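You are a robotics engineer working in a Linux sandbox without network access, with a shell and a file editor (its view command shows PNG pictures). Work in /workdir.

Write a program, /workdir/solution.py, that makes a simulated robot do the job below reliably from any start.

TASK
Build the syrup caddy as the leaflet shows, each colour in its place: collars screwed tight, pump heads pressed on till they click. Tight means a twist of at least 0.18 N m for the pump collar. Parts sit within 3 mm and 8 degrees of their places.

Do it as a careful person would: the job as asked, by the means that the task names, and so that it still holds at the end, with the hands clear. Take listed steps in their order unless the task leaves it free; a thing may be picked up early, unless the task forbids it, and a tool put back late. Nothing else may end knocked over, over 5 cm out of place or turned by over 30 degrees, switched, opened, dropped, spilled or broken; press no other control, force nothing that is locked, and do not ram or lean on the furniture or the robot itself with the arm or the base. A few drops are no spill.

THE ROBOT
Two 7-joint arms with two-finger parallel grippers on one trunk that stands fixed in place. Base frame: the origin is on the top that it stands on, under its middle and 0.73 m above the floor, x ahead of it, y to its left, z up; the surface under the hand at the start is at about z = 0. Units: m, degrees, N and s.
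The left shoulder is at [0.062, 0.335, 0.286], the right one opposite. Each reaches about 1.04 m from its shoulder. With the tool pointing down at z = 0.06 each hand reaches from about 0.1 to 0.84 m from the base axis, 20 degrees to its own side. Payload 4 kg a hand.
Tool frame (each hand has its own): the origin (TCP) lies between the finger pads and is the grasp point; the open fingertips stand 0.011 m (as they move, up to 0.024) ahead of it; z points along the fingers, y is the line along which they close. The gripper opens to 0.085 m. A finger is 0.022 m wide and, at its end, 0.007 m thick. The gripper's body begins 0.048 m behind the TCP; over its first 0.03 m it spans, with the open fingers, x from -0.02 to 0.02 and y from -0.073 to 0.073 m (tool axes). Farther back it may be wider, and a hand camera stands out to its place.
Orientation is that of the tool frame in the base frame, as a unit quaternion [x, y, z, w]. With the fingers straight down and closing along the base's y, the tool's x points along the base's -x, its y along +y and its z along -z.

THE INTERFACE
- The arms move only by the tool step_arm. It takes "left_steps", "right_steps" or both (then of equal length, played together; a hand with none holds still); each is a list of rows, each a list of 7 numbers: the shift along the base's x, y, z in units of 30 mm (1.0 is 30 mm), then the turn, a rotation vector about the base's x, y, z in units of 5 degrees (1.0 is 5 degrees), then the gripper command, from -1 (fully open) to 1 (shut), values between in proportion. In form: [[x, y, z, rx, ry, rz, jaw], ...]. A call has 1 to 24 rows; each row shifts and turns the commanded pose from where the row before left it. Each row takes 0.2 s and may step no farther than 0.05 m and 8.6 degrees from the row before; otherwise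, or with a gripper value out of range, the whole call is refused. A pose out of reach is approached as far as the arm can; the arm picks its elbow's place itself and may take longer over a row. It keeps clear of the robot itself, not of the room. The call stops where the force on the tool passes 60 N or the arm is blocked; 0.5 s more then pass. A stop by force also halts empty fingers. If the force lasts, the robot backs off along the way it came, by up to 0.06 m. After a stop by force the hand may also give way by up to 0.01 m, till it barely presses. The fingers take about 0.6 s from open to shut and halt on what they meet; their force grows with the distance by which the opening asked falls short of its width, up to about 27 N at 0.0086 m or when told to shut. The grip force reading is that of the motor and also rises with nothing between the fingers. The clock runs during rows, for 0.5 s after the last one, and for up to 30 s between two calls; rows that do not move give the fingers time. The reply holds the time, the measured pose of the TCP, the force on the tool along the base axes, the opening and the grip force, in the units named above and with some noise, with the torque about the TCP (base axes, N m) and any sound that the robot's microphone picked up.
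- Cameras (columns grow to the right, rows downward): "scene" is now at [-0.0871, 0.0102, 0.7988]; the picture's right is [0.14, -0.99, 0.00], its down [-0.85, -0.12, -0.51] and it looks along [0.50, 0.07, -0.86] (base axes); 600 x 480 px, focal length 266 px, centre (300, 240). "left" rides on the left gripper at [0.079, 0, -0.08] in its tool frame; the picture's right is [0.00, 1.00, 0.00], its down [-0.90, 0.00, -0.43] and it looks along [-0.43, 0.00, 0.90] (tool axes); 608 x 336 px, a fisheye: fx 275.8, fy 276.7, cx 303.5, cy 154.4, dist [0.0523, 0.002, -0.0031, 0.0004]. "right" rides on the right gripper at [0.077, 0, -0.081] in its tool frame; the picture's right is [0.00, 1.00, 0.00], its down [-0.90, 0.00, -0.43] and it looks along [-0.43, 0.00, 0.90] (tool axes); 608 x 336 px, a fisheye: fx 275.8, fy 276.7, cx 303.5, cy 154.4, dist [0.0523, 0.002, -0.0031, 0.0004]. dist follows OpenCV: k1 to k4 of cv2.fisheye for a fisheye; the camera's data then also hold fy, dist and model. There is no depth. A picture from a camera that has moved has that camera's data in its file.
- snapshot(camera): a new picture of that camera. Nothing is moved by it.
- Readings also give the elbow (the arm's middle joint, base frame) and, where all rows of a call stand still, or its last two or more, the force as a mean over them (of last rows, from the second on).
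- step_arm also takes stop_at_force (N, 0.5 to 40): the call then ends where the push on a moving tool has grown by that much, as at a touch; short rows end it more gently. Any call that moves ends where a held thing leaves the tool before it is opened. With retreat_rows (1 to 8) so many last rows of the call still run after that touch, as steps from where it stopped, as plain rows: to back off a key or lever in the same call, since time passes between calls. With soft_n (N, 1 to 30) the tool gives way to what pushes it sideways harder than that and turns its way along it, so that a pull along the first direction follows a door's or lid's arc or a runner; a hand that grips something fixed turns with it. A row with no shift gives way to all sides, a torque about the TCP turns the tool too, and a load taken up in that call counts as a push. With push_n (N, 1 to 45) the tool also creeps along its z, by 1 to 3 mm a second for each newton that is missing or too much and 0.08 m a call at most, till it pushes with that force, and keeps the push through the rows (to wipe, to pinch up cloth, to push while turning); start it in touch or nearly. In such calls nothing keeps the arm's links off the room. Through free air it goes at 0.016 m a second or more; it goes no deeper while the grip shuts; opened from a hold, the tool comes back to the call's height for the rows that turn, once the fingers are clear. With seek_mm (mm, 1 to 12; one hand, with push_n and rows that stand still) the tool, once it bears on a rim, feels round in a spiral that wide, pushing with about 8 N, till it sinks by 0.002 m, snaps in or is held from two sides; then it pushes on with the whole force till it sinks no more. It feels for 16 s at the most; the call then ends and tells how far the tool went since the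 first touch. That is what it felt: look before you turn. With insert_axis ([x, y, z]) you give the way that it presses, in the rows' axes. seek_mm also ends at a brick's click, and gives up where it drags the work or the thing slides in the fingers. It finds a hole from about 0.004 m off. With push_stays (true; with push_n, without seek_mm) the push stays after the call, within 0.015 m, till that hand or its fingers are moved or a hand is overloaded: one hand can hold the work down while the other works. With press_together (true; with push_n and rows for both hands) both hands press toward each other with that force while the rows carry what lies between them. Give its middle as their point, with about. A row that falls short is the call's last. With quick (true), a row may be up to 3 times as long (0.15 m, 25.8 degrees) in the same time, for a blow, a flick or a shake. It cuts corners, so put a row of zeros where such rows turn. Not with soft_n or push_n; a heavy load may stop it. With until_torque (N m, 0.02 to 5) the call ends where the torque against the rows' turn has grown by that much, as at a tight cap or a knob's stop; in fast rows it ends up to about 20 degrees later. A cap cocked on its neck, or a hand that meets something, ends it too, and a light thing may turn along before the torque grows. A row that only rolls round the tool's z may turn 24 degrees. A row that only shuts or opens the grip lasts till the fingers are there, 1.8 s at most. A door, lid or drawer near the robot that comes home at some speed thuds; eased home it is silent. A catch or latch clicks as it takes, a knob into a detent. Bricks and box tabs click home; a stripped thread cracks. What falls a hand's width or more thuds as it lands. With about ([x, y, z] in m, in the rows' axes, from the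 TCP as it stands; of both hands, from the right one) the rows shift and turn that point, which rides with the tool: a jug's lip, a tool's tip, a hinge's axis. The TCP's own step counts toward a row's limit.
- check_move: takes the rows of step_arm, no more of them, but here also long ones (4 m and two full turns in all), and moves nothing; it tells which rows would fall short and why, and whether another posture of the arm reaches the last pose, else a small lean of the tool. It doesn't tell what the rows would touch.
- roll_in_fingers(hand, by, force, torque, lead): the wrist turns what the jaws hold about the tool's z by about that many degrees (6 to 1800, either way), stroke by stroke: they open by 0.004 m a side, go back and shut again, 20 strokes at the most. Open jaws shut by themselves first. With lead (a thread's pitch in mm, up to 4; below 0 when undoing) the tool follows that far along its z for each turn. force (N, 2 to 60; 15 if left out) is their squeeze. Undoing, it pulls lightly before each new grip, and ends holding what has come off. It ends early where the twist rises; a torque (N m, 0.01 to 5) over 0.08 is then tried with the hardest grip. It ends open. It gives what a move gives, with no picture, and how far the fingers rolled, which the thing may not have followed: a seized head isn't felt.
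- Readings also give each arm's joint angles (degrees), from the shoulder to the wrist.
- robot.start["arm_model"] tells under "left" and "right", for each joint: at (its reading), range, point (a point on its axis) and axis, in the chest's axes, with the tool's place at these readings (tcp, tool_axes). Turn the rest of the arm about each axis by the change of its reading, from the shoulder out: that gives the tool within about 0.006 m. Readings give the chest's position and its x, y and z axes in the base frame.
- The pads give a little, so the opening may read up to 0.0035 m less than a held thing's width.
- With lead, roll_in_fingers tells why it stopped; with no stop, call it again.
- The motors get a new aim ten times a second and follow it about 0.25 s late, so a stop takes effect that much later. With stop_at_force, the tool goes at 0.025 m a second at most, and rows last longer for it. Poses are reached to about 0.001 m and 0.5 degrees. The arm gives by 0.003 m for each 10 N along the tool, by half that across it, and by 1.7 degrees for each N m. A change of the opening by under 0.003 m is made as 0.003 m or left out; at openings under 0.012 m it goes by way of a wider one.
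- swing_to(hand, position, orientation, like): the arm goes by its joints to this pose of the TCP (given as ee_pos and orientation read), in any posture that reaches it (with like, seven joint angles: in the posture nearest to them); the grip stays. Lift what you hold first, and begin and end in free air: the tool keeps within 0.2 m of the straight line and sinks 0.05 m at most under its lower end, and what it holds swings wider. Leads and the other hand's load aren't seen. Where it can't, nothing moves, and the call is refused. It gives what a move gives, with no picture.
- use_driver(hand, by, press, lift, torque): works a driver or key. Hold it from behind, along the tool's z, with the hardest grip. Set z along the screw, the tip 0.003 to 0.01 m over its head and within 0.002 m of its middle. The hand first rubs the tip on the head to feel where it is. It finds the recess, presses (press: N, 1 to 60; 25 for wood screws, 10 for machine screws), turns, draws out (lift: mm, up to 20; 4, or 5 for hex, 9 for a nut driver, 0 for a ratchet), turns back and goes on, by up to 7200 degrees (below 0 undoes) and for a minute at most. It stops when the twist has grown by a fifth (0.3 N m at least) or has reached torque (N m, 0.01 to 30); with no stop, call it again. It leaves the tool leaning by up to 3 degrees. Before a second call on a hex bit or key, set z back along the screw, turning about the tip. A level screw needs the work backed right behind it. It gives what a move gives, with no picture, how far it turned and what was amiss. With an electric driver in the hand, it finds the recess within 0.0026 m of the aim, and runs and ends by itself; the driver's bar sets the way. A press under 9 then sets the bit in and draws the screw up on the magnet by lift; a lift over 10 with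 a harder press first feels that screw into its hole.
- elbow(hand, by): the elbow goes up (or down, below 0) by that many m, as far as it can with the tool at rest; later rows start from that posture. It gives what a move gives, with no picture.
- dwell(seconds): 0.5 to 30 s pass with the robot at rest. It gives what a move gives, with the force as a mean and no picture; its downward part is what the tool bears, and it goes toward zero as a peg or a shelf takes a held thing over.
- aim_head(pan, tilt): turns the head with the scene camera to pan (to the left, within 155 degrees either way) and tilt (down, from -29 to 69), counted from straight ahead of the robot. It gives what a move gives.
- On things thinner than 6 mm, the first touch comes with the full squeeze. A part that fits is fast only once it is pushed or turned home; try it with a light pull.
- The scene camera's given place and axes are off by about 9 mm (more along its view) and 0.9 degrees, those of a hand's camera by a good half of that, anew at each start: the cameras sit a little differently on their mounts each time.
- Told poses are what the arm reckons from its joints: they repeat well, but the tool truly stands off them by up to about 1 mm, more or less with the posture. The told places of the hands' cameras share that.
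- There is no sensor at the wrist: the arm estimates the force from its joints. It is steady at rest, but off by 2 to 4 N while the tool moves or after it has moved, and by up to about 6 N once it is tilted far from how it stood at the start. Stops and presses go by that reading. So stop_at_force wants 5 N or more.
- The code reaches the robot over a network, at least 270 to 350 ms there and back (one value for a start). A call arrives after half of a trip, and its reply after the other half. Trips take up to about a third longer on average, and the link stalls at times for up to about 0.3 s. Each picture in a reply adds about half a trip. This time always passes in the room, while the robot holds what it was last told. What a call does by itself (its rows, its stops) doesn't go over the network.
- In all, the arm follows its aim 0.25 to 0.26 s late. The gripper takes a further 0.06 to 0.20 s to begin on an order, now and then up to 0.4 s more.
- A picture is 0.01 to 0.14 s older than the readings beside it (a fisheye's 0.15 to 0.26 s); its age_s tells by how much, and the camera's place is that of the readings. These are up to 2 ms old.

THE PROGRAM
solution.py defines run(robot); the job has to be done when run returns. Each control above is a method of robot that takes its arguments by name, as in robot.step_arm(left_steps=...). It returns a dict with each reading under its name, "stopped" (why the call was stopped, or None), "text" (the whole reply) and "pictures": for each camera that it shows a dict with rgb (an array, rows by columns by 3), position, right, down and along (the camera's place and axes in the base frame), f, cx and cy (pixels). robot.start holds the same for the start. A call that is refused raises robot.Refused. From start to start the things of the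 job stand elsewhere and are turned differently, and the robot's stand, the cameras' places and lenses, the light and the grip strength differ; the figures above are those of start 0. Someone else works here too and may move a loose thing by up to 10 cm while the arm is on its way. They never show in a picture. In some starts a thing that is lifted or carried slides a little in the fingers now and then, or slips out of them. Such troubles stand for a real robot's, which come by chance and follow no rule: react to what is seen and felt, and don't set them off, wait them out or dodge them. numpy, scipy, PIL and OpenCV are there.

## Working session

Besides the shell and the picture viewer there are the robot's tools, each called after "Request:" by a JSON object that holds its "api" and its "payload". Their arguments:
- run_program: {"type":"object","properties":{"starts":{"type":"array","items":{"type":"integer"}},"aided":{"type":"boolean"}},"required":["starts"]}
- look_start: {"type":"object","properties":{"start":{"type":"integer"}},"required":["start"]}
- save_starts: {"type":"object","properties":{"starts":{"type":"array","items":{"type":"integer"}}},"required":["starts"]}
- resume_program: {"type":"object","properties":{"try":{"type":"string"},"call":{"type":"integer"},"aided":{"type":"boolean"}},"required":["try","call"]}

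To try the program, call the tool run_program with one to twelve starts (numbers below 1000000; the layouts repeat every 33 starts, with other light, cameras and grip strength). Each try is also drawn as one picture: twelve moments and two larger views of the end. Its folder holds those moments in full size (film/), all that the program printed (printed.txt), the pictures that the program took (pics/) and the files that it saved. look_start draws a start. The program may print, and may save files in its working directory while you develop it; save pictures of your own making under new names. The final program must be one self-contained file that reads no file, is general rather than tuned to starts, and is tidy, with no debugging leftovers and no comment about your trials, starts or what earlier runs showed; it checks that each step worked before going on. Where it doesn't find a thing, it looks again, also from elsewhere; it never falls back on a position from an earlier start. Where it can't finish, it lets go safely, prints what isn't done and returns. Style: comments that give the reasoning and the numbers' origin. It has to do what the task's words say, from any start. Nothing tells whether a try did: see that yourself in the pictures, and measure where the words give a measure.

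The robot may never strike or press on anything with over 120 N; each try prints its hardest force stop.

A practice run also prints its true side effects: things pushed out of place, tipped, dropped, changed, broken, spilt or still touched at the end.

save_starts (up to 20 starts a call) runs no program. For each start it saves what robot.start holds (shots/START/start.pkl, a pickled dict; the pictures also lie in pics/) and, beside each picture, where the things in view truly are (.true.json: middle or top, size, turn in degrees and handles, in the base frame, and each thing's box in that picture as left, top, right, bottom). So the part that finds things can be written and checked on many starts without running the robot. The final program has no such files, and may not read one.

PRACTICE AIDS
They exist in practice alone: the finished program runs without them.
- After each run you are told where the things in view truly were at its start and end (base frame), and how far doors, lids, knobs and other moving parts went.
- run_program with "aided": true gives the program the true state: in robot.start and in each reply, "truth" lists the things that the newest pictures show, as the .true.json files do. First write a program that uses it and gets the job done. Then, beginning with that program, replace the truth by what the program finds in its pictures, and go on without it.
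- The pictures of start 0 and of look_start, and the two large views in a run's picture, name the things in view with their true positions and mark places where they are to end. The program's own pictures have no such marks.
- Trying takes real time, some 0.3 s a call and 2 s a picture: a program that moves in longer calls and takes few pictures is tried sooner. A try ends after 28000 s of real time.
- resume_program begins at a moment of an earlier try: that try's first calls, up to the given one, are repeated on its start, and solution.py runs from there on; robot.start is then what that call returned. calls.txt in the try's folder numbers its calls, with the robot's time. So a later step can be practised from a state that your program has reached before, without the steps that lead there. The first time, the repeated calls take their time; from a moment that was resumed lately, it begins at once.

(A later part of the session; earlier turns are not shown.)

```bash
cd /workdir; ls -d runs/*start29 runs/*start62 runs/*start95 runs/*start128 shots/29 shots/62 shots/95 shots/128 2>/dev/null; cat src/p4_world.py
```

```text
runs/008_start29
runs/016_start29
shots/29


# ---------------------------------------------------------------------------------------- the room

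CELL = 5 * MM
XS, YS = np.arange(0.03, 0.78, CELL), np.arange(-0.66, 0.66, CELL)     # the part of the top that is mapped
RIGHT_END = -0.72                                                      # furniture stands beyond the top's right end
LEAFLET = 420, 300                                                     # mm, an A3 sheet
FREE = (10, 10, 8, 20, 20, 20)                                         # slack of a thing that may lean
FLAT = (10, 10, 0.7, 0.5, 0.5, 15)                                     # slack of a thing that rests on the level

# How each kind can rest: what points up in its frame, and after how much yaw it looks the same again.
# A lying bottle rests on its foot and its shoulder, a pump on its tube's end and its flange, a head on
# its skirt, its cap and its spout.
RESTS = {
    'bottle': [((0, 0, 1), 90), ((1, 0, 0.035), 360)],
    'pump': [((1, 0, 0.11), 360)],
    'collar': [((0, 0, 1), 1), ((0, 0, -1), 1), ((1, 0, 0), 180)],
    'head': [((0, 0, 1), 360), ((0, 0, -1), 360), ((-0.26, 0.94, 0.23), 360), ((-0.26, -0.94, 0.23), 360)],
    'plate': [((0, 1, 0), 180)],
}


def resting(up):
    """The least turn that brings a direction of a part's frame to the top."""
    axis = cross(np.array(up, float), UP)
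    return turn(unit(axis) if norm(axis) > 1e-6 else 'x', angle_between(np.array(up, float), UP))


def settled(part, pose, levels):
    """The nearest pose in which the part rests flat; it is put on one of the levels if one is near."""
    ups = np.array([up for up, _ in RESTS[part.kind]] + [UP])
    ups = np.concatenate([ups @ turn('z', 360 * k / SYMMETRY[part.kind])[:3, :3] for k in range(SYMMETRY[part.kind])])
    up = ups[np.argmin(angle_between(ups, pose[2, :3]))]
    centre = carry(pose, part.middle)
    flat = shift(*centre) @ resting(pose[:3, :3] @ up) @ shift(*-centre) @ pose
    gaps = np.array(levels) - carry(flat, part.corners)[:, 2].min()
    gap = gaps[np.argmin(np.abs(gaps))]
    return moved(flat, gap * UP * (abs(gap) < 5 * MM))


def mosaic(views, points, value, screens=None, behind=False):
    """The mean over the views of value(view, pixels) at some points; near views count more."""
    total = count = np.zeros(points.shape[:-1])
    for view in views:
        pixels = view.project(points)
        weight = view.read(view.clear, pixels) * ramp(norm(points - view.eye), 0.62, 0.3)
        if screens is not None:
            weight *= ~screens.hide(points.reshape(-1, 3), view.eye, behind).reshape(weight.shape)
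        total, count = total + weight * value(view, pixels), count + weight
    return total / np.maximum(count, 0.3)


def slide(sheet, thing, heights, band):
    """Slides a thing's plan over a map, to where the map is highest under it and lowest in a band round it.

    Returns that difference and the thing's pose there. The band's edges are distances from the thing.
    """
    half = round((thing.reach + band[1]) / CELL)
    gaps = thing.distance(grid(*[np.arange(-half, half + 1) * CELL] * 2, heights)).min(-1)
    under, beside = gaps <= band[0] / 3, (gaps > band[0]) & (gaps < band[1])
    score = cv2.filter2D(sheet, -1, under / under.sum() - beside / beside.sum())
    i, j = np.unravel_index(score.argmax(), score.shape)
    return score[i, j], moved(thing.pose, np.array([XS[i], YS[j], 0]))


def matching(colour):
    return lambda view, pixels: view.read(view.mask(colour), pixels) / 255


class World:
    """What is known of the room and of the things in it."""

    def __init__(self):
        self.views = []
        self.things = []        # everything with a pose
        self.caddy = self.leaflet = None
        self.order = COLOURS    # from left to right, as the leaflet shows
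        self.walls = (0.6, 0.44)    # x of the wall ahead and y of the wall to the left; cautious till they are measured
        self.floor = np.zeros((len(XS), len(YS)))       # heights of the top and the boards
        self.bumps = self.floor                         # the same with the cloth and a cell's margin

    def screens(self, *without):
        return Screens([thing for thing in self.things if thing not in without])

    def alike(self, part):
        """The other things that show a part's syrup colour."""
        others = [thing for thing in self.things if thing is not part and thing.colour == part.colour]
        return Screens(others if part.colour in COLOURS else [], 2 * MM)

    def read_leaflet(self, spots):
        """Finds the leaning sheet among the triangulated spots, balances the cameras on its paper and reads it."""
        spots = spots[spots[:, 2] > 0.03]
        terms = np.c_[spots[:, 1:], np.ones(len(spots))]
        tries = [np.linalg.lstsq(terms[three], spots[three, 0], rcond=None)[0]
                 for three in np.random.default_rng(0).integers(len(spots), size=(60, 3))]
        on = max((np.abs(terms @ plane - spots[:, 0]) < 4 * MM for plane in tries), key=np.sum)
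        skew, lean, ahead = np.linalg.lstsq(terms[on], spots[on, 0], rcond=None)[0]
        y = np.median(spots[on, 1])
        foot = shift(ahead + skew * y, y) @ turn('z', -90 - np.degrees(np.arctan(skew)))
        sheet = turn('x', -np.degrees(np.arctan(lean)))

        def on_sheet(left, right, low, high):
            return carry(foot @ sheet, grid(np.arange(left, right, 2), [0], np.arange(low, high, 2))[:, 0] * MM)

        for camera in {id(view.camera): view.camera for view in self.views}.values():
            shots = [(view, view.project(on_sheet(-120, 120, 20, 200))) for view in self.views if view.camera is camera]
            rgb = np.concatenate([view.read(view.rgb, pixels)[view.read(view.clear, pixels) > 0]
                                  for view, pixels in shots])
            camera.white = np.median(rgb[rgb.sum(1) > np.median(rgb.sum(1))], 0).astype(np.float32)
        # Low down the paper stands out against the wooden top: that tells where its sides are.
        paper = mosaic(self.views, on_sheet(-340, 340, 4, 40), matching('grey')).mean(1)
        left = -340 + 2 * np.argmax(np.convolve(paper, np.ones(LEAFLET[0] // 2), 'valid'))
        foot = foot @ shift((left + LEAFLET[0] / 2) * MM)
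        # The last of its eight panels shows the caddy from above, with the slots toward the reader.
        panel = on_sheet(LEAFLET[0] / 4, LEAFLET[0] / 2, 20, LEAFLET[1] * 0.4)
        columns = {colour: (mosaic(self.views, panel, matching(colour)) ** 2).sum(1) for colour in COLOURS}
        if min(column.sum() for column in columns.values()) < 2:
            raise Trouble("the leaflet can't be read")
        self.order = sorted(COLOURS, key=lambda colour: np.argmax(ndimage.gaussian_filter1d(columns[colour], 3)))
        # The stand behind the sheet is taken to fill the space under it.
        back, top = np.sin(np.arctan(lean)) * LEAFLET[1], np.cos(np.arctan(lean)) * LEAFLET[1]
        self.leaflet = Thing('leaflet', pose=foot @ sheet, shape=[Prism(0, LEAFLET[1], LEAFLET[0], 8, y=4)])
        steps = [Prism(0, top * k / 5, LEAFLET[0], back / 5, y=back * (k + 0.5) / 5) for k in range(1, 6)]
        self.things += [self.leaflet, Thing('easel', pose=foot, shape=steps)]

    def map_room(self):
        """The grey walls begin where the wooden top ends; boards and cloth are told by their colours."""
        screens = Screens([self.leaflet])
        grey = mosaic(self.views, grid(XS, YS, [0.0])[:, :, 0], matching('grey'), screens)

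        def wall(places, profile, beyond):
            rise = ndimage.gaussian_filter1d(profile, 1.5, order=1)
            return places[np.argmax(rise * (places > beyond))]

        beside = np.abs(np.abs(YS - self.leaflet.pose[1, 3]) - 0.32) < 0.08
        self.walls = (wall(XS, grey[:, beside].mean(1), self.leaflet.pose[0, 3] + 0.1),
                      wall(YS, grey[(XS > 0.2) & (XS < 0.65)].mean(0), self.leaflet.pose[1, 3] + 0.3))
        points = grid(XS, YS, [BOARD])[:, :, 0]
        boards, cloth = (mosaic(self.views, points, matching(colour), screens) for colour in ('board', 'cloth'))
        for _ in range(2):
            sheet = ramp(boards, 0.1, 0.5) * (self.floor == 0)
            score, pose = max((slide(sheet, Thing('board', pose=turn('z', yaw)), [BOARD / 2], (0, 0.025))
                               for yaw in range(-90, 90, 2)), key=lambda found: found[0])
            if score > 0.3:
                self.floor[Thing('board', pose=pose).distance(points) < MM] = BOARD
        # The crumpled cloth rises from its rim to about 30 mm.
        cloth = ndimage.binary_closing(ndimage.binary_opening(cloth > 0.5, np.ones((2, 2))), iterations=2)
        heap = (ndimage.distance_transform_edt(ndimage.binary_fill_holes(cloth)) * CELL).clip(0, 0.03)
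        self.bumps = ndimage.grey_dilation(np.maximum(self.floor, heap), 3)

    def floor_at(self, points, heights=None):
        i, j = (np.rint((points[..., k] - axis[0]) / CELL).astype(int).clip(0, len(axis) - 1)
                for k, axis in enumerate((XS, YS)))
        return (self.floor if heights is None else heights)[i, j]

    def levels(self, points):
        """The heights at which something could rest under these points: on the top, a board or the caddy's plate."""
        levels = set(self.floor_at(points))
        if self.caddy.distance(points * (1, 1, 0) + 6 * MM * UP).min() < 0:
            levels.add(SEATS['bottle'] * MM)
        return sorted(levels)

    def skyline(self, held=None):
        """The height at which things are carried: 25 mm over the tallest loose thing."""
        return 0.025 + max([0.147] + [carry(thing.pose, thing.corners)[:, 2].max() for thing in self.things
                                      if thing.colour and thing is not held and thing.pose[2, 3] < 0.16])

    def clearance(self, balls, things):
        """For each row of balls, their least distance from the top, the walls and the things (50 mm at most)."""
        centres, radii = balls[..., :3], balls[..., 3]
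        gaps = centres[..., 2] - self.floor_at(centres, self.bumps) + 2 * MM      # heights are known best
        for axis, wall in enumerate(self.walls):
            gaps = np.minimum(gaps, wall - 6 * MM - centres[..., axis])     # a wall is found to about a map cell
        gaps = np.minimum(gaps, centres[..., 1] - RIGHT_END)
        low, high = centres.min((0, 1)), centres.max((0, 1))
        for thing in things:
            if norm(thing.centre - thing.centre.clip(low, high)) < thing.reach + 0.1:
                near = norm(centres - thing.centre) < thing.reach + radii + 0.05
                gaps[near] = np.minimum(gaps[near], thing.distance(centres[near]))
        return (gaps - radii).min(-1).clip(None, 0.05)

    def best_views(self, thing, centre, views, count):
        """The views that show most of the thing there, the near ones first."""
        screens = self.screens(thing)
        probes = centre + 0.4 * thing.reach * np.r_[np.eye(3)[:2], -np.eye(3)[:2], [UP * 0.5, UP * 0.1]]
        worth = [np.mean(view.read(view.clear, view.project(probes)) * ~screens.hide(probes, view.eye))
                 / norm(centre - view.eye) for view in views]
        return [views[k] for k in np.argsort(worth)[::-1][:count] if worth[k] > 0.3 * max(worth)]

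    def find_caddy(self, caddy, views):
        """Edges at the plate's and at the sockets' height line up over the views: slide their pattern over them."""
        def edges(view, pixels):
            logs = cv2.GaussianBlur(np.log(view.rgb[..., 2] + np.float32(20)), (0, 0), 1.2)
            return view.read(np.hypot(*np.gradient(logs)).clip(0, 0.08), pixels)

        sheets = []
        for prisms in (caddy.shape[:1], caddy.shape[1:4]):
            points = grid(XS, YS, [prisms[0].corners[-1, 2]])[:, :, 0]
            grey = mosaic(views, points, matching('grey')).clip(0.1, 0.5)
            sheet = mosaic(views, points, edges, Screens([self.leaflet])) * grey
            sheets.append((prisms, sheet - ndimage.uniform_filter(sheet, 7)))
        guesses = []
        for yaw in range(-180, 180, 3):
            score = 0
            for prisms, sheet in sheets:
                pattern = np.zeros((65, 65), np.uint8)
                for prism in prisms:
                    corners = carry(turn('z', yaw), prism.corners[:len(prism.corners) // 2])[:, 1::-1] / CELL + 32
                    cv2.polylines(pattern, [np.rint(corners * 16).astype(np.int32)], True, 255, 1, cv2.LINE_AA, 4)
                score = score + cv2.filter2D(sheet.astype(np.float32), -1, pattern / np.float32(255))
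            i, j = np.unravel_index(score.argmax(), score.shape)
            guesses.append((score[i, j], shift(XS[i], YS[j]) @ turn('z', yaw)))
        return self.best_fit(caddy, [max(guesses, key=lambda guess: guess[0])[1]], views, FLAT)

    def best_fit(self, thing, guesses, views, slack):
        """Fits each guess; returns the best pose and the share of its outline that was found."""
        if not guesses:
            return None, 0.0
        screens = self.screens(thing)
        views = self.best_views(thing, carry(guesses[0], thing.middle), views, 7)
        if len(guesses) > 3:
            rough = [fit(thing, pose, views[:5], screens, slack, (8, 5, 3)) for pose in guesses]
            guesses = [pose for pose, _ in sorted(rough, key=lambda found: -found[1])[:3]]
        pose, share = max((fit(thing, pose, views, screens, slack) for pose in guesses), key=lambda found: found[1])
        return lettering_up(pose, views, screens) if thing.kind == 'plate' else pose, share

    def spots(self, part, views, heights, size):
        """Places where the views agree on a patch of the part's colour and this size that no known thing explains."""
        colour, alike = part.colour, self.alike(part)
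        share = np.mean([mosaic(views, grid(XS, YS, [z])[:, :, 0], matching(colour), alike, True) for z in heights], 0)
        score = ndimage.gaussian_filter(share, size / CELL / 4) - ndimage.gaussian_filter(share, size / CELL)
        peaks = np.argwhere((score == ndimage.maximum_filter(score, 7)) & (score > 0.03))
        peaks = peaks[np.argsort(-score[tuple(peaks.T)])]
        places = np.c_[XS[peaks[:, 0]], YS[peaks[:, 1]], np.full(len(peaks), np.mean(heights))]
        free = (places[:, 0] < self.walls[0]) & (places[:, 1] < self.walls[1]) & (places[:, 1] > RIGHT_END + 0.12)
        for thing in self.things:
            if thing.kind not in ('caddy', 'stand'):
                confusable = thing.colour in (colour, '') and colour not in COLOURS
                free &= thing.distance(places) > 10 * MM * confusable
        return places[free]

    def guesses(self, part, spot, views, ways):
        """The poses near the spot that the part's colour fills best without spilling over; `ways` are as in RESTS."""
        cell = part.reach / 10
        corner = np.r_[spot[:2] - 18 * cell, 0]
        block = mosaic(self.best_views(part, spot, views, 7), corner + cell * grid(*[np.arange(37)] * 3),
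                       matching(part.colour)) ** 2
        probes = grid(*[np.arange(-12, 13) * cell] * 3).reshape(-1, 3) + part.middle
        depth = np.min([prism.distance(probes) for prism in part.shape], 0)
        inside, shell = (some[::len(some) // 60 + 1]
                         for some in (probes[depth < 0.2 * cell], probes[np.abs(depth - 3 * cell) < cell / 2]))
        nudges = grid(np.arange(-6, 7), np.arange(-6, 7), [0]).reshape(-1, 1, 1, 3)
        found = []
        for up, period in ways:
            rest = resting(up) @ shift(*-part.middle)
            height = max(self.levels(spot[None])) - carry(rest, part.corners)[:, 2].min()
            poses = np.array([shift(*spot[:2], height) @ turn('z', yaw) @ rest for yaw in range(0, period, 12)])
            filled = []
            for points in (inside, shell):
                index = (np.rint((carry(poses, points) - corner) / cell).astype(int) + nudges).clip(0, 36)
                filled.append(np.mean(block[index[..., 0], index[..., 1], index[..., 2]], -1))
            score = filled[0] - 0.5 * filled[1]
            best = score.max(0)
            peaks = np.flatnonzero(best == ndimage.maximum_filter1d(best, 5, mode='wrap'))
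            for yaw in peaks[np.argsort(-best[peaks])][:3]:
                found.append((best[yaw], moved(poses[yaw], nudges[score[:, yaw].argmax(), 0, 0] * cell)))
        found.sort(key=lambda guess: -guess[0])
        return [pose for score, pose in found[:7] if score > max(0.03, 0.45 * found[0][0])]

    def fit_at(self, part, spot, views):
        """The part's pose near a spot, and the share of its outline that was found."""
        guesses = self.guesses(part, spot, views, RESTS[part.kind] + [(UP, 180)] * (part.kind == 'plate'))
        pose, share = self.best_fit(part, guesses, views, FLAT)
        if pose is None or part.kind == 'plate' and share > 0.3:
            return pose, share
        starts = [pose] + guesses[:1]
        # On a board's edge a part leans away from the board.
        centre, ring = carry(pose, part.middle), Prism(0, 0, 2).corners / MM
        uphill = self.floor_at(centre + 0.8 * part.reach * ring) @ ring
        if norm(uphill) > BOARD:
            lean = turn(unit(cross(uphill, UP)), np.degrees(BOARD / part.reach))
            middle = shift(*centre[:2], part.middle[2] + BOARD / 2)
            starts.append(middle @ lean @ turn('z', yaw_of(pose)) @ shift(*-part.middle))
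        return self.steadiest(part, self.best_fit(part, starts, views, FREE), views, (pose, share))

    def patches(self, part, spot, views):
        return Patches(part, spot, self.best_views(part, spot, views, 6), self.screens(part), self.alike(part))

    def fit_anyhow(self, part, spot, views):
        """As fit_at, for a part that may have come to rest on other things, any way up."""
        guesses = self.patches(part, spot, views).likeliest(spot, max(self.levels(spot[None])))
        pose, share = self.best_fit(part, list(guesses), views, FREE)
        return pose, share - 0.1        # so much freedom finds some edges nearly anywhere

    def doubted(self, part, pose, share, views):
        """A fit's share, less what chance may have added to it."""
        if pose is None:
            return pose, share
        centre = carry(pose, part.middle)
        overlap = self.patches(part, centre, views).overlap(pose[None])[0]
        on_cloth = self.floor_at(centre + Prism(0, 0, 60).corners, self.bumps).max() > BOARD
        # Any two pale edges look a little like a lying pump, and the cloth's folds like something of mango colour.
        share -= 0.18 * (part.kind == 'pump' and tilt_of(pose) > 45) + 0.25 * (part.colour == 'mango' and on_cloth)
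        return pose, share * (ramp(overlap, 0.05, 0.2) if part.colour in COLOURS else 1)

    def refit(self, part, views):
        """Fits the part again from where it is thought to be."""
        return self.steadiest(part, self.best_fit(part, [part.pose], views, FREE), views)

    def steadiest(self, part, leaning, views, flat=(None, 0.0)):
        """Chooses between a free fit and resting flat; each is a pose with its share.

        A free fit gains up to 0.1 even on a part that rests flat. So a smaller gain counts only for a clear
        lean at a place where something can prop the part up: a board's edge, the cloth or another thing.
        """
        pose, share = leaning
        corners = carry(pose, part.corners)
        level = settled(part, pose, self.levels(corners))
        flat = max(flat, self.best_fit(part, [level], views, FLAT), key=lambda found: found[1])
        propped = np.ptp(np.r_[self.floor_at(corners), self.floor_at(corners, self.bumps)]) > 0 \
            or any(thing.distance(corners).min() < 6 * MM for thing in self.things if thing is not part)
        clear = propped and apart(level, pose)[1] > 4 and not in_holder(part, pose)
        return leaning if share > flat[1] + (0.04 if clear else 0.15) else flat

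    def find_part(self, part, views, anyhow=False, near=None):
        """Tries the likeliest spots of the part's colour, if asked only those within 0.2 m of `near`.

        With `anyhow`, odd poses are tried too if the usual ones fail.
        """
        # The heights at which a kind shows its colour, standing or lying, and how wide that patch is.
        patches = {'bottle': ((0.03, 0.05), 0.07), 'plate': ((0.012, 0.035), 0.04)}
        heights, size = patches.get(part.kind, ((0.016,), 0.035))
        best = self.find_in_tube(part, views) if part.kind == 'pump' else (None, 0.0)
        if part.kind == 'pump' and best[1] < 0.5:
            best = max(best, self.find_lying(part, views), key=lambda found: found[1])
        spots = [spot for spot in self.spots(part, views, heights, size)
                 if near is None or norm((spot - near)[:2]) < 0.2][:4]
        tries = [(self.fit_at, spot, 0.5) for spot in spots]
        tries += [(self.fit_anyhow, spot, 0.4) for spot in spots[:2] if anyhow]
        for method, spot, enough in tries:
            if best[1] < enough:
                best = max(best, self.doubted(part, *method(part, spot, views), views), key=lambda found: found[1])
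        return best

    def empty_holders(self, part):
        """The poses in which the part could stand in a tube, stand or slot that no other part is in."""
        feet = [thing.pose for thing in self.things if thing.kind == HOLDERS.get(part.kind)]
        if part.kind == 'plate':
            feet += [self.caddy.pose @ seat_of('plate', place) for place in range(3)]
        others = [thing for thing in self.things if thing.kind == part.kind and thing is not part]
        return [foot for foot in feet if all(apart(foot, other.pose)[0] > 0.02 for other in others)]

    def fit_standing(self, part, foot, views):
        """Fits a part that stands in a holder or at its place. A plate can lean by 16 degrees in its stand."""
        views, screens = self.best_views(part, carry(foot, part.middle), views, 5), self.screens(part)
        upright, *leaning = (fit(part, foot @ turn('x', lean), views, screens, (2, 2, 0.5, 1, 1, 4), (5, 3, 2, 2))
                             for lean in ((0, -16, 16) if part.kind == 'plate' else (0,)))
        return max([upright] + [(pose, share - 0.08) for pose, share in leaning], key=lambda found: found[1])

    def find_in_tube(self, pump, views):
        """A pump stands in a grey tube, unless it has fallen."""
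        both = Thing('pump', 'grey', shape=SHAPES['tube'] + pump.shape[3:])
        spots = self.spots(both, views, (0.03, 0.06, 0.09, 0.12), 0.03)[:3]
        return max((self.best_fit(both, [shift(*spot[:2], self.floor_at(spot))], views, FLAT) for spot in spots),
                   key=lambda found: found[1], default=(None, 0.0))

    def find_lying(self, pump, views):
        """Much is as pale as a fallen pump, but little else is a narrow ridge of light in its shape."""
        def ridges(view, pixels):
            logs = cv2.GaussianBlur(np.log(view.rgb[..., 2] + np.float32(20)), (0, 0), 1.2)
            ridge = cv2.morphologyEx(logs, cv2.MORPH_TOPHAT, np.ones((35, 35)))     # the flange is up to 35 pixels wide
            return view.read(ridge.clip(0, 0.4), pixels) * matching('grey')(view, pixels)

        points = grid(XS, YS, [9 * MM])[:, :, 0] + self.floor[..., None] * UP
        sheet = mosaic(views, points, ridges, Screens(self.things, 3 * MM))
        rest = resting(RESTS['pump'][0][0]) @ shift(*-pump.middle)
        rest = moved(rest, -carry(rest, pump.corners)[:, 2].min() * UP)
        guesses = [slide(sheet, pump.placed(turn('z', yaw) @ rest), np.arange(3, 16, 3) * MM, (7 * MM, 15 * MM))
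                   for yaw in range(0, 360, 6)]
        scores = np.array([score for score, _ in guesses])
        peaks = np.flatnonzero((scores == ndimage.maximum_filter1d(scores, 5, mode='wrap'))
                               & (scores > 0.5 * scores.max()))
        poses = [guesses[peak][1] for peak in peaks[np.argsort(-scores[peaks])][:4]]
        fits = [self.best_fit(pump, [moved(pose, self.floor_at(carry(pose, pump.middle)) * UP)], views, FLAT)
                for pose in poses]
        pose, share = max(fits, key=lambda found: found[1], default=(None, 0.0))
        return (pose, share) if pose is None else self.doubted(pump, *self.refit(pump.placed(pose), views), views)
```

View /workdir/runs/023_start161/pics/000_left.png

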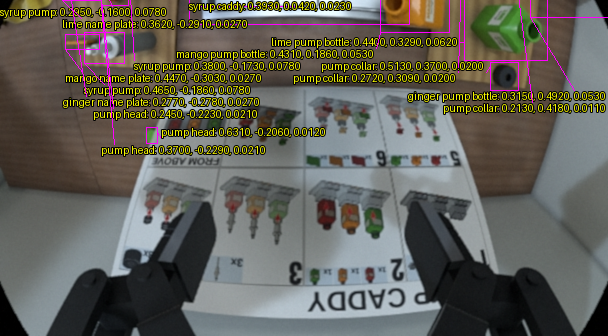

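View /workdir/runs/023_start161/pics/000_scene.png

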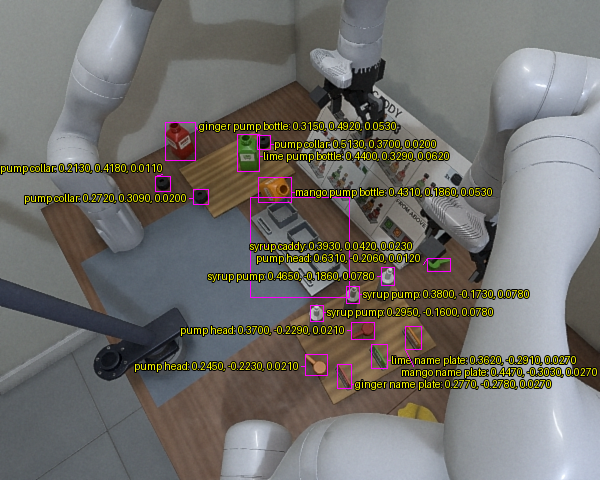

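```bash
cd /workdir; cat src/p6_plan.py; cat runs/016_start29/printed.txt | head
```

```text
# ---------------------------------------------------------------------------------- choosing grasps

BACK = 0.05     # the hand comes in and leaves along its fingers over this distance
GAP = 0.014     # it opens this much wider than the part

STEEPEST = {'bottle': 32, 'pump': 90, 'collar': 47, 'head': 20, 'plate': 61}  # most lean of the hand that builds it in

# Where the pads can hold each kind: height on its axis (mm), width there (mm), turns about the axis, leans away
# from the axis, how far the fingertips reach past that place (mm), and a cost for being less firm. Where a
# frame follows, its z stands in for the axis: a head that is hemmed in can be had by its spout or by its ends.
# A fallen plate is only 4 mm high, so the fingertips are planned to stop short of it and to feel their way on.
SQUARE, ROUND, ANY_LEAN = range(0, 360, 90), range(0, 360, 15), range(0, 181, 15)
GRIPS = {
    'bottle': [(74, 54, SQUARE, (0, 10, 20, 30, 45), 23, 0.0), (74, 54, SQUARE, (0, 10, 20, 30, 45), 10, 1.0),
               (56, 54, SQUARE, (40, 50, 60, 75, 90), 14, 0.2), (28, 50, SQUARE, (75, 90, 105, 120, 135, 180), 14, 0.4),
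               (97, 27.5, ROUND, (0, 10, 20, 30), 5, 1.5), (101, 27.5, ROUND, (40, 50, 60), 5, 2.5)],
    'pump': [(114, 12, ROUND, (0, 15, 30), 10, 0.0), (116, 12, ROUND, (45, 60, 75), 5, 0.2),
             (82, 20, ROUND, (90, 110, 130), 6, 0.4)],
    'collar': [(12, 36, ROUND, (0, 15, 30), 8, 0.0),
               (11, 36, ROUND, (0, 20, 35, 45, 60, 90, 120, 140, 160, 180), 2, 0.6)],
    'head': [(17, 28, ROUND, (0, 15, 30), 11, 0.0), (17, 28, ROUND, (0, 20, 35, 50, 70, 90, 110, 130), 4, 0.8),
             (6, 21.5, ROUND, (180, 160), 4, 0.3), (0, 21.5, ROUND, (90, 105, 120, 140), 6, 0.5),
             (0, 5.5, (0, 180), ANY_LEAN, 2, 2.0, shift(0.028, 0, 0.017) @ turn('x', 90)),
             (17, 7, (0, 180), ANY_LEAN, 3, 3.0, shift(0.028)),
             (0, 23, (0, 180), ANY_LEAN, 4, 2.0, shift(z=0.0115) @ turn('x', 90))],
    'plate': [(26, 46, (90, 270), (0, 20, 25, 30, 35, 42, 50, 60), 8, 0.0), (28, 4, (0, 180), (0, 30), 10, 0.5),
              (10, 46, (90, 270), (90,), -1, 1.2), (18, 46, (90, 270), (90,), -1, 1.0),
              (18, 46, (90, 270), (70, 110), -5, 2.0), (18, 46, (90, 270), (50, 130), -9, 2.5),
              (10, 46, (90, 270), (140, 160, 180), 8, 1.0),
              *[(0, 36, (90, 270), leans, bite, cost, shift(z=0.018) @ turn('y', 90))
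                for leans, bite, cost in (((90,), -1, 1.5), ((70, 110), -5, 2.5), ((50, 130), -9, 3.0),
                                          ((0, 25, 155, 180), 0, 2.0))]],
}


@dataclass(eq=False)
class Grasp:
    pose: np.ndarray    # of the tool, in the part's frame
    width: float
    cost: float = 0.0
    style: tuple = ()   # grasps of one style are alike but for the part's symmetry
    feel: float = 0.0   # how far the fingertips go on from there, unless they touch


def pinches(part):
    """More rows like those of GRIPS: wherever a line along one of the part's axes leaves it squarely at both ends."""
    points, normals = skin_of(part.kind)
    for frame in (turn('z', 90), shift(), turn('x', 90)):
        way, middles = frame[:3, 1], []
        for point in points - 2 * MM * unit(normals):
            line = point + np.outer(np.arange(-70, 70, 0.25) * MM, way)
            ends = line[part.distance(line) < 0.1 * MM][[0, -1]]
            middle, width = ends.mean(0), round(norm(ends[1] - ends[0]) / MM)
            square = part.distance(ends + np.outer((-3 * MM, 3 * MM), way)).min() > 2.8 * MM
            if square and width < 60 and all(norm(middle - other) > part.reach / 4 for other in middles):
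                middles.append(middle)
                for bite, cost in ((6, 3), (2, 4)):
                    lever = norm(middle - part.middle) / 0.02       # far from its middle, the part may swing
                    yield 0, width, (0, 180), ANY_LEAN, bite, cost + lever, shift(*middle) @ frame


@functools.cache
def grasps_of(kind, anyhow=False):
    """All grasps in which only the pads touch the part; with `anyhow`, also those that just serve to fish it out."""
    part, grasps = Thing(kind, pose=shift()), []
    rows = GRIPS[kind] + list(pinches(part) if anyhow else ())
    for row, (height, width, turns, leans, bite, cost, *frame) in enumerate(rows):
        shut, opened = hand_balls(width * MM), hand_balls(width * MM + GAP)
        fingertip = shut[:PAD_BALLS, 2].max() + 3 * MM
        for yaw, lean in itertools.product(turns, sorted({way * lean % 360 for lean in leans for way in (1, -1)})):
            pose = tool_pose(0, 0, height * MM, yaw, lean) @ shift(z=bite * MM - fingertip)
            pose = frame[0] @ pose if frame else pose
            gaps = [part.distance(carry(pose, balls[:, :3])) - balls[:, 3] for balls in (shut, opened)]
            if gaps[0][:PAD_BALLS].min() > -MM and gaps[0][PAD_BALLS:].min() > 0 and gaps[1].min() > 3 * MM:
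                # A spout that points aside hides behind a finger, and from 45 degrees on the finger brushes it.
                aside = np.sin(np.radians(yaw)) ** 2 * (kind == 'head')
                awkward = 0.6 * aside + 1.5 * (aside > 0.4 and height > 13)
                style = row, lean, yaw % (360 // SYMMETRY[kind])
                grasps.append(Grasp(pose, width * MM, cost + awkward, style, (6 - bite) * MM * (bite < 0)))
    return grasps


def spins(pose, count):
    return np.array([pose @ turn('z', 360 * k / count) for k in range(count)])


def ball_gap(a, b):
    return (norm(a[:, None, :3] - b[None, :, :3]) - a[:, None, 3] - b[None, :, 3]).min()


class Planner:
    """Rates the ways to take a part and to get rid of it again. Costs are about 1 for each thing that is awkward."""

    def __init__(self, world, arms):
        self.world, self.arms = world, arms
        self.failed = []    # tool poses at which something went wrong
        self.bold = False   # whether to plan without a reserve, as nothing was found with it

    def rate(self, arm, part, tools, widths, measured=False):
        """The cost of coming to each tool pose with the part between the fingers; infinite where it can't be done.

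        Plans keep 3 mm and 6 degrees in reserve, most of which may be used up once the part has been measured.
        """
        least, least_room = (0.5 * MM, 2) if measured or self.bold or arm.held is part else (3 * MM, 6)
        joints, room = arm.chain.solve(tools)
        tilt = 180 - tilt_of(tools)
        costs = np.full(len(tools), np.inf)
        obstacles = [thing for thing in self.world.things if thing is not part] + arm.other.parked
        for width in set(widths):
            rows = np.flatnonzero((widths == width) & (room > least_room) & (tilt < 80))
            gaps = np.full(len(tools), 0.05)
            shut, opened = hand_balls(width), hand_balls(width + GAP)
            below = (part.corners[:, 2].max() if part.kind in ('bottle', 'pump') else 0.03)
            stops = [(0, 0, shut), (0, 0, opened), (0.4, 0, opened), (1, 0, opened), (1, 0.4, opened), (1, 1, opened),
                     (0, 0.15, shut), (0, 0.4, shut), (0, 1, shut)]
            for back, up, balls in stops:
                if not len(rows):
                    break
                poses = tools[rows] @ shift(z=-back * BACK)
                lift = (self.world.skyline(part) + (0.02 if back else below - 0.01) - poses[:, 2, 3]).clip(0)
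                poses = moved(poses, np.outer(up * lift, UP))
                there, spare = arm.chain.solve(poses)
                room[rows] = np.where(np.abs(there - joints[rows]).max(1) < 1.4, np.minimum(room[rows], spare), -90)
                everything = np.concatenate([carry_balls(poses, balls), arm.chain.balls(there)[1]], 1)
                gaps[rows] = np.minimum(gaps[rows], self.world.clearance(everything, obstacles))
                rows = rows[(gaps[rows] > least) & (room[rows] > least_room)]
            costs[rows] = ((tilt / 35) ** 2 + 1.5 * ramp(gaps, 9 * MM, 3 * MM) ** 2 + 0.3 * ramp(gaps, 0.03, 0.0)
                           + ramp(room, 25, 5) ** 2 + 0.1 * np.abs(joints - arm.joints).max(1))[rows]
        for pose in self.failed:
            costs += 1.5 * (norm(tools[:, :3, 3] - pose[:3, 3]) < 0.02) * (np.abs(tools - pose).max((1, 2)) < 0.4)
        return costs

    def picks(self, arm, part, pose, anyhow=False):
        """For each style, the best grasp of the part at that pose, with its cost."""
        grasps, best = grasps_of(part.kind, anyhow), {}
        costs = self.rate(arm, part, pose @ np.array([grasp.pose for grasp in grasps]),
                          np.array([grasp.width for grasp in grasps]))
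        for cost, grasp in sorted(zip(costs, grasps), key=lambda rated: rated[0]):
            if np.isfinite(cost):
                best.setdefault(grasp.style, (cost + grasp.cost, grasp))
        return list(best.values())

    def places(self, arm, part, grasps, poses):
        """For each grasp, the cost of the best of these poses for the part, and that pose."""
        tools = poses[None] @ np.array([grasp.pose for grasp in grasps]).reshape(-1, 1, 4, 4)
        widths = np.repeat([grasp.width for grasp in grasps], len(poses))
        costs = self.rate(arm, part, tools.reshape(-1, 4, 4), widths).reshape(len(grasps), len(poses))
        return [(row.min(), poses[row.argmin()]) for row in costs]

    def direct(self, arm, part, grasps):
        """For each grasp, the cost of building the part in with it and the pose that the part then takes."""
        goals = spins(self.world.caddy.pose @ part.seat, SYMMETRY[part.kind])
        steepest = STEEPEST[part.kind] + 5 * (arm.held is part)
        return [(cost if 180 - tilt_of(grasp.pose) <= steepest else np.inf, pose)
                for grasp, (cost, pose) in zip(grasps, self.places(arm, part, grasps, goals))]

    def onward(self, part, pose):
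        """The least cost of taking the part from a pose straight to its place."""
        costs = [np.inf]
        for arm in self.arms:
            picks = self.picks(arm, part, pose)
            if picks:
                ends = self.direct(arm, part, [grasp for _, grasp in picks])
                costs += [first + second for (first, _), (second, _) in zip(picks, ends)]
        return min(costs)

    def stages(self, part):
        """Where the part can wait upright for a new grasp: in an empty holder, or on a free spot in the middle."""
        if part.kind in HOLDERS:
            return [spins(foot, SYMMETRY[part.kind]) for foot in self.world.empty_holders(part)]
        return [spins(shift(*spot), 12) for spot in self.free_spots(part)]

    def free_spots(self, part):
        """A few level spots on the top that are far from everything else."""
        spots = grid(np.arange(0.15, 0.5, 0.02), np.arange(-0.3, 0.31, 0.02), [0.0]).reshape(-1, 3)
        floor = self.world.floor_at(spots[:, None] + Prism(0, 0, 100).corners)
        space = np.min([thing.distance(spots + 0.02 * UP) for thing in self.world.things if thing is not part], 0)
        worth = np.where((np.ptp(floor, axis=1) == 0) & (space > 0.05),
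                         space.clip(None, 0.08) * 3 - norm(spots - (0.25, 0, 0)), -9)
        chosen = []
        while len(chosen) < 4 and worth.max() > -9:
            best = worth.argmax()
            chosen.append(spots[best] + floor[best, 0] * UP)
            worth[norm(spots - spots[best]) < 0.07] = -9
        return chosen

    def to_be_rid(self, arm):
        """A tool pose for leaving the held part on a free spot in any way: the one from which it falls least."""
        part, load = arm.held, arm.load()
        turned = np.array([tool_pose(0, 0, 0, yaw, pitch) for yaw in range(0, 360, 30) for pitch in range(-60, 61, 15)])
        balls, corners = carry_balls(turned, load), carry(turned @ inverse(arm.grasp), part.corners)
        heights = 4 * MM - (balls[..., 2] - balls[..., 3]).min(1)
        falls = heights + corners[..., 2].mean(1)
        spots = self.free_spots(part)
        tools = np.concatenate([moved(turned, spot + np.outer(heights, UP)) for spot in spots] or [turned])
        costs = self.rate(arm, part, tools, np.full(len(tools), arm.width)) + np.resize(falls, len(tools)) / (5 * MM)
        if costs.min() == np.inf:
            raise Trouble(f'there is no place to leave the {part}')
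        return tools[costs.argmin()]

    def staged(self, arm, part, grasps, known):
        """For each grasp, the cost of getting the part to its place by way of a stage, and its pose on that stage."""
        best = [(np.inf, None)] * len(grasps)
        for number, poses in enumerate(self.stages(part)):
            ends = self.places(arm, part, grasps, poses)
            if min(cost for cost, _ in ends) < np.inf:
                if number not in known:
                    known[number] = self.onward(part, poses[0])
                best = [min(old, (cost + known[number] + 1.5 + 0.2 * number, pose), key=lambda end: end[0])
                        for old, (cost, pose) in zip(best, ends)]
        return best

    def cleared(self, arm, part, grasps):
        """For each grasp, the cost of laying the part in the open, where more grasps reach it, and its pose there."""
        poses = []
        for spot, (up, _) in itertools.product(self.free_spots(part)[:2], RESTS[part.kind]):
            rest = resting(up) @ shift(*-part.middle)
            rest = moved(rest, -carry(rest, part.corners)[:, 2].min() * UP)
            poses += [shift(*spot) @ turn('z', yaw) @ rest
                      for yaw in range(0, 360, 30) if norm((spot - part.centre)[:2]) > 0.03]
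        return [(cost + 15, pose) for cost, pose in self.places(arm, part, grasps, np.array(poses))] if poses else []

    def handed(self, arm, part, grasps):
        """For each grasp, the cost of passing the part to the other hand, and the grasp that it can take it with."""
        takes = [grasp for grasp in grasps_of(part.kind) if 180 - tilt_of(grasp.pose) <= STEEPEST[part.kind]]
        styles = {grasp.style: grasp for grasp in takes}
        ends = dict(zip(styles, (cost for cost, _ in self.direct(arm.other, part, list(styles.values())))))
        takes.sort(key=lambda take: take.cost + min(ends[take.style], 4))

        def sweep(grasp):
            """The fingers as they shut, and as they come in open."""
            shut, opened = (hand_balls(width)[:FINGER_BALLS] for width in (grasp.width, grasp.width + GAP))
            poses = np.array([grasp.pose @ shift(z=-back) for back in (0, 0.01, 0.025)])
            return carry_balls(grasp.pose[None], shut)[0], carry_balls(poses, opened).reshape(-1, 4)

        found = []
        for give in grasps:
            holding, leaving = sweep(give)
            best = (np.inf, None)
            for take in takes:
                cost = 4 + take.cost + min(ends[take.style], 4)
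                if cost >= best[0]:
                    break
                if angle_between(give.pose[:3, 2], take.pose[:3, 2]) > 85:
                    taking, coming = sweep(take)
                    gap = min(ball_gap(holding, np.r_[taking, coming]), ball_gap(taking, leaving))
                    if gap > MM:
                        best = min(best, (cost + ramp(gap, 4 * MM, MM), take), key=lambda end: end[0])
            found.append(best)
        return found

    def best(self, part, choices, afresh=False):
        """Of (arm, cost so far, grasp) choices, the cheapest (arm, grasp, way on, target); plain ways come first."""
        known, plans = {}, []
        ways = (('build', self.direct, 3.5), ('stage', functools.partial(self.staged, known=known), 10),
                ('pass', self.handed, 20), ('clear', self.cleared, 0))
        for way, ends_of, good_enough in ways[1:2] if afresh else ways:
            for arm in self.arms:
                own = sorted(((cost, grasp) for who, cost, grasp in choices if who is arm), key=lambda rated: rated[0])
                own = own if way == 'build' else own[:16]
                if own:
                    ends = ends_of(arm, part, [grasp for _, grasp in own])
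                    plans += [(first + second, arm, grasp, way, target)
                              for (first, grasp), (second, target) in zip(own, ends)]
            plan = min(plans, key=lambda plan: plan[0], default=(np.inf,))
            if plan[0] < good_enough:
                break
        if not np.isfinite(plan[0]):
            raise NoWay(f'no way was found to get the {part} to its place')
        return plan[1:]

    def to_pick(self, part):
        """The arm and the grasp to take the part with. The last resort is any grasp that gets it out of where it is."""
        try:
            choices = [(arm, *rated) for arm in self.arms for rated in self.picks(arm, part, part.pose)]
            return self.best(part, choices)[:2]
        except NoWay:
            choices = [(arm, *rated) for arm in self.arms if self.bold
                       for rated in self.picks(arm, part, part.pose, True)]
            if not choices:
                raise
            return min(choices, key=lambda choice: choice[1])[::2]

    def to_go_on(self, arm, afresh=False):
        """The way on with the held part and its target; `afresh` asks for a stage, to get a new grasp."""
        return self.best(arm.held, [(arm, 0.0, Grasp(arm.grasp, arm.width))], afresh)[2:]

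    def meeting(self, giver, take):
        """A pose for the part in the air at which both arms are at ease and far from each other and from the room."""
        # With its hand level and drawn back, the left arm reaches 0.44 m to the side; the wall has to be well beyond.
        poses = np.tile(shift(*MIDDLE) @ shift(y=min(0, self.world.walls[1] - 0.52)), (3000, 1, 1))
        poses[:, :3, :3] = Rotation.random(len(poses), random_state=0).as_matrix()
        arms, ease, postures = (giver, giver.other), 0, []
        for arm, grasp in zip(arms, (giver.grasp, take.pose)):
            (near, room), (back, spare) = (arm.chain.solve(poses @ grasp @ shift(z=-by)) for by in (0, 1.5 * BACK))
            room, outward = np.minimum(room, spare), arm.side * (poses @ grasp)[:, 1, 2]
            ease = ease + np.where(room > 8, room.clip(None, 30) / 30 - outward, -99)
            postures.append(np.stack([near, back], 1))
        for k in np.argsort(-ease)[:40]:
            balls = [arm.chain.balls(joints[k])[1] for arm, joints in zip(arms, postures)]
            clear = self.world.clearance(np.concatenate(balls), self.world.things).min()
            if ease[k] > -50 and ball_gap(balls[0][0], balls[1][0]) > 0.05 and clear > 0.03:
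                return poses[k]
        raise Trouble('the hands have no place to meet')
The caddy is built.
```

Request:
{"api": "save_starts", "payload": {"starts": [161,62,95,128,194]}}

```text
shots/161: start.pkl, pics/000_scene.true.json, pics/000_right.true.json, pics/000_left.true.json
shots/62: start.pkl, pics/000_scene.true.json, pics/000_right.true.json, pics/000_left.true.json
shots/95: start.pkl, pics/000_scene.true.json, pics/000_right.true.json, pics/000_left.true.json
shots/128: start.pkl, pics/000_scene.true.json, pics/000_right.true.json, pics/000_left.true.json
shots/194: start.pkl, pics/000_scene.true.json, pics/000_right.true.json, pics/000_left.true.json
```

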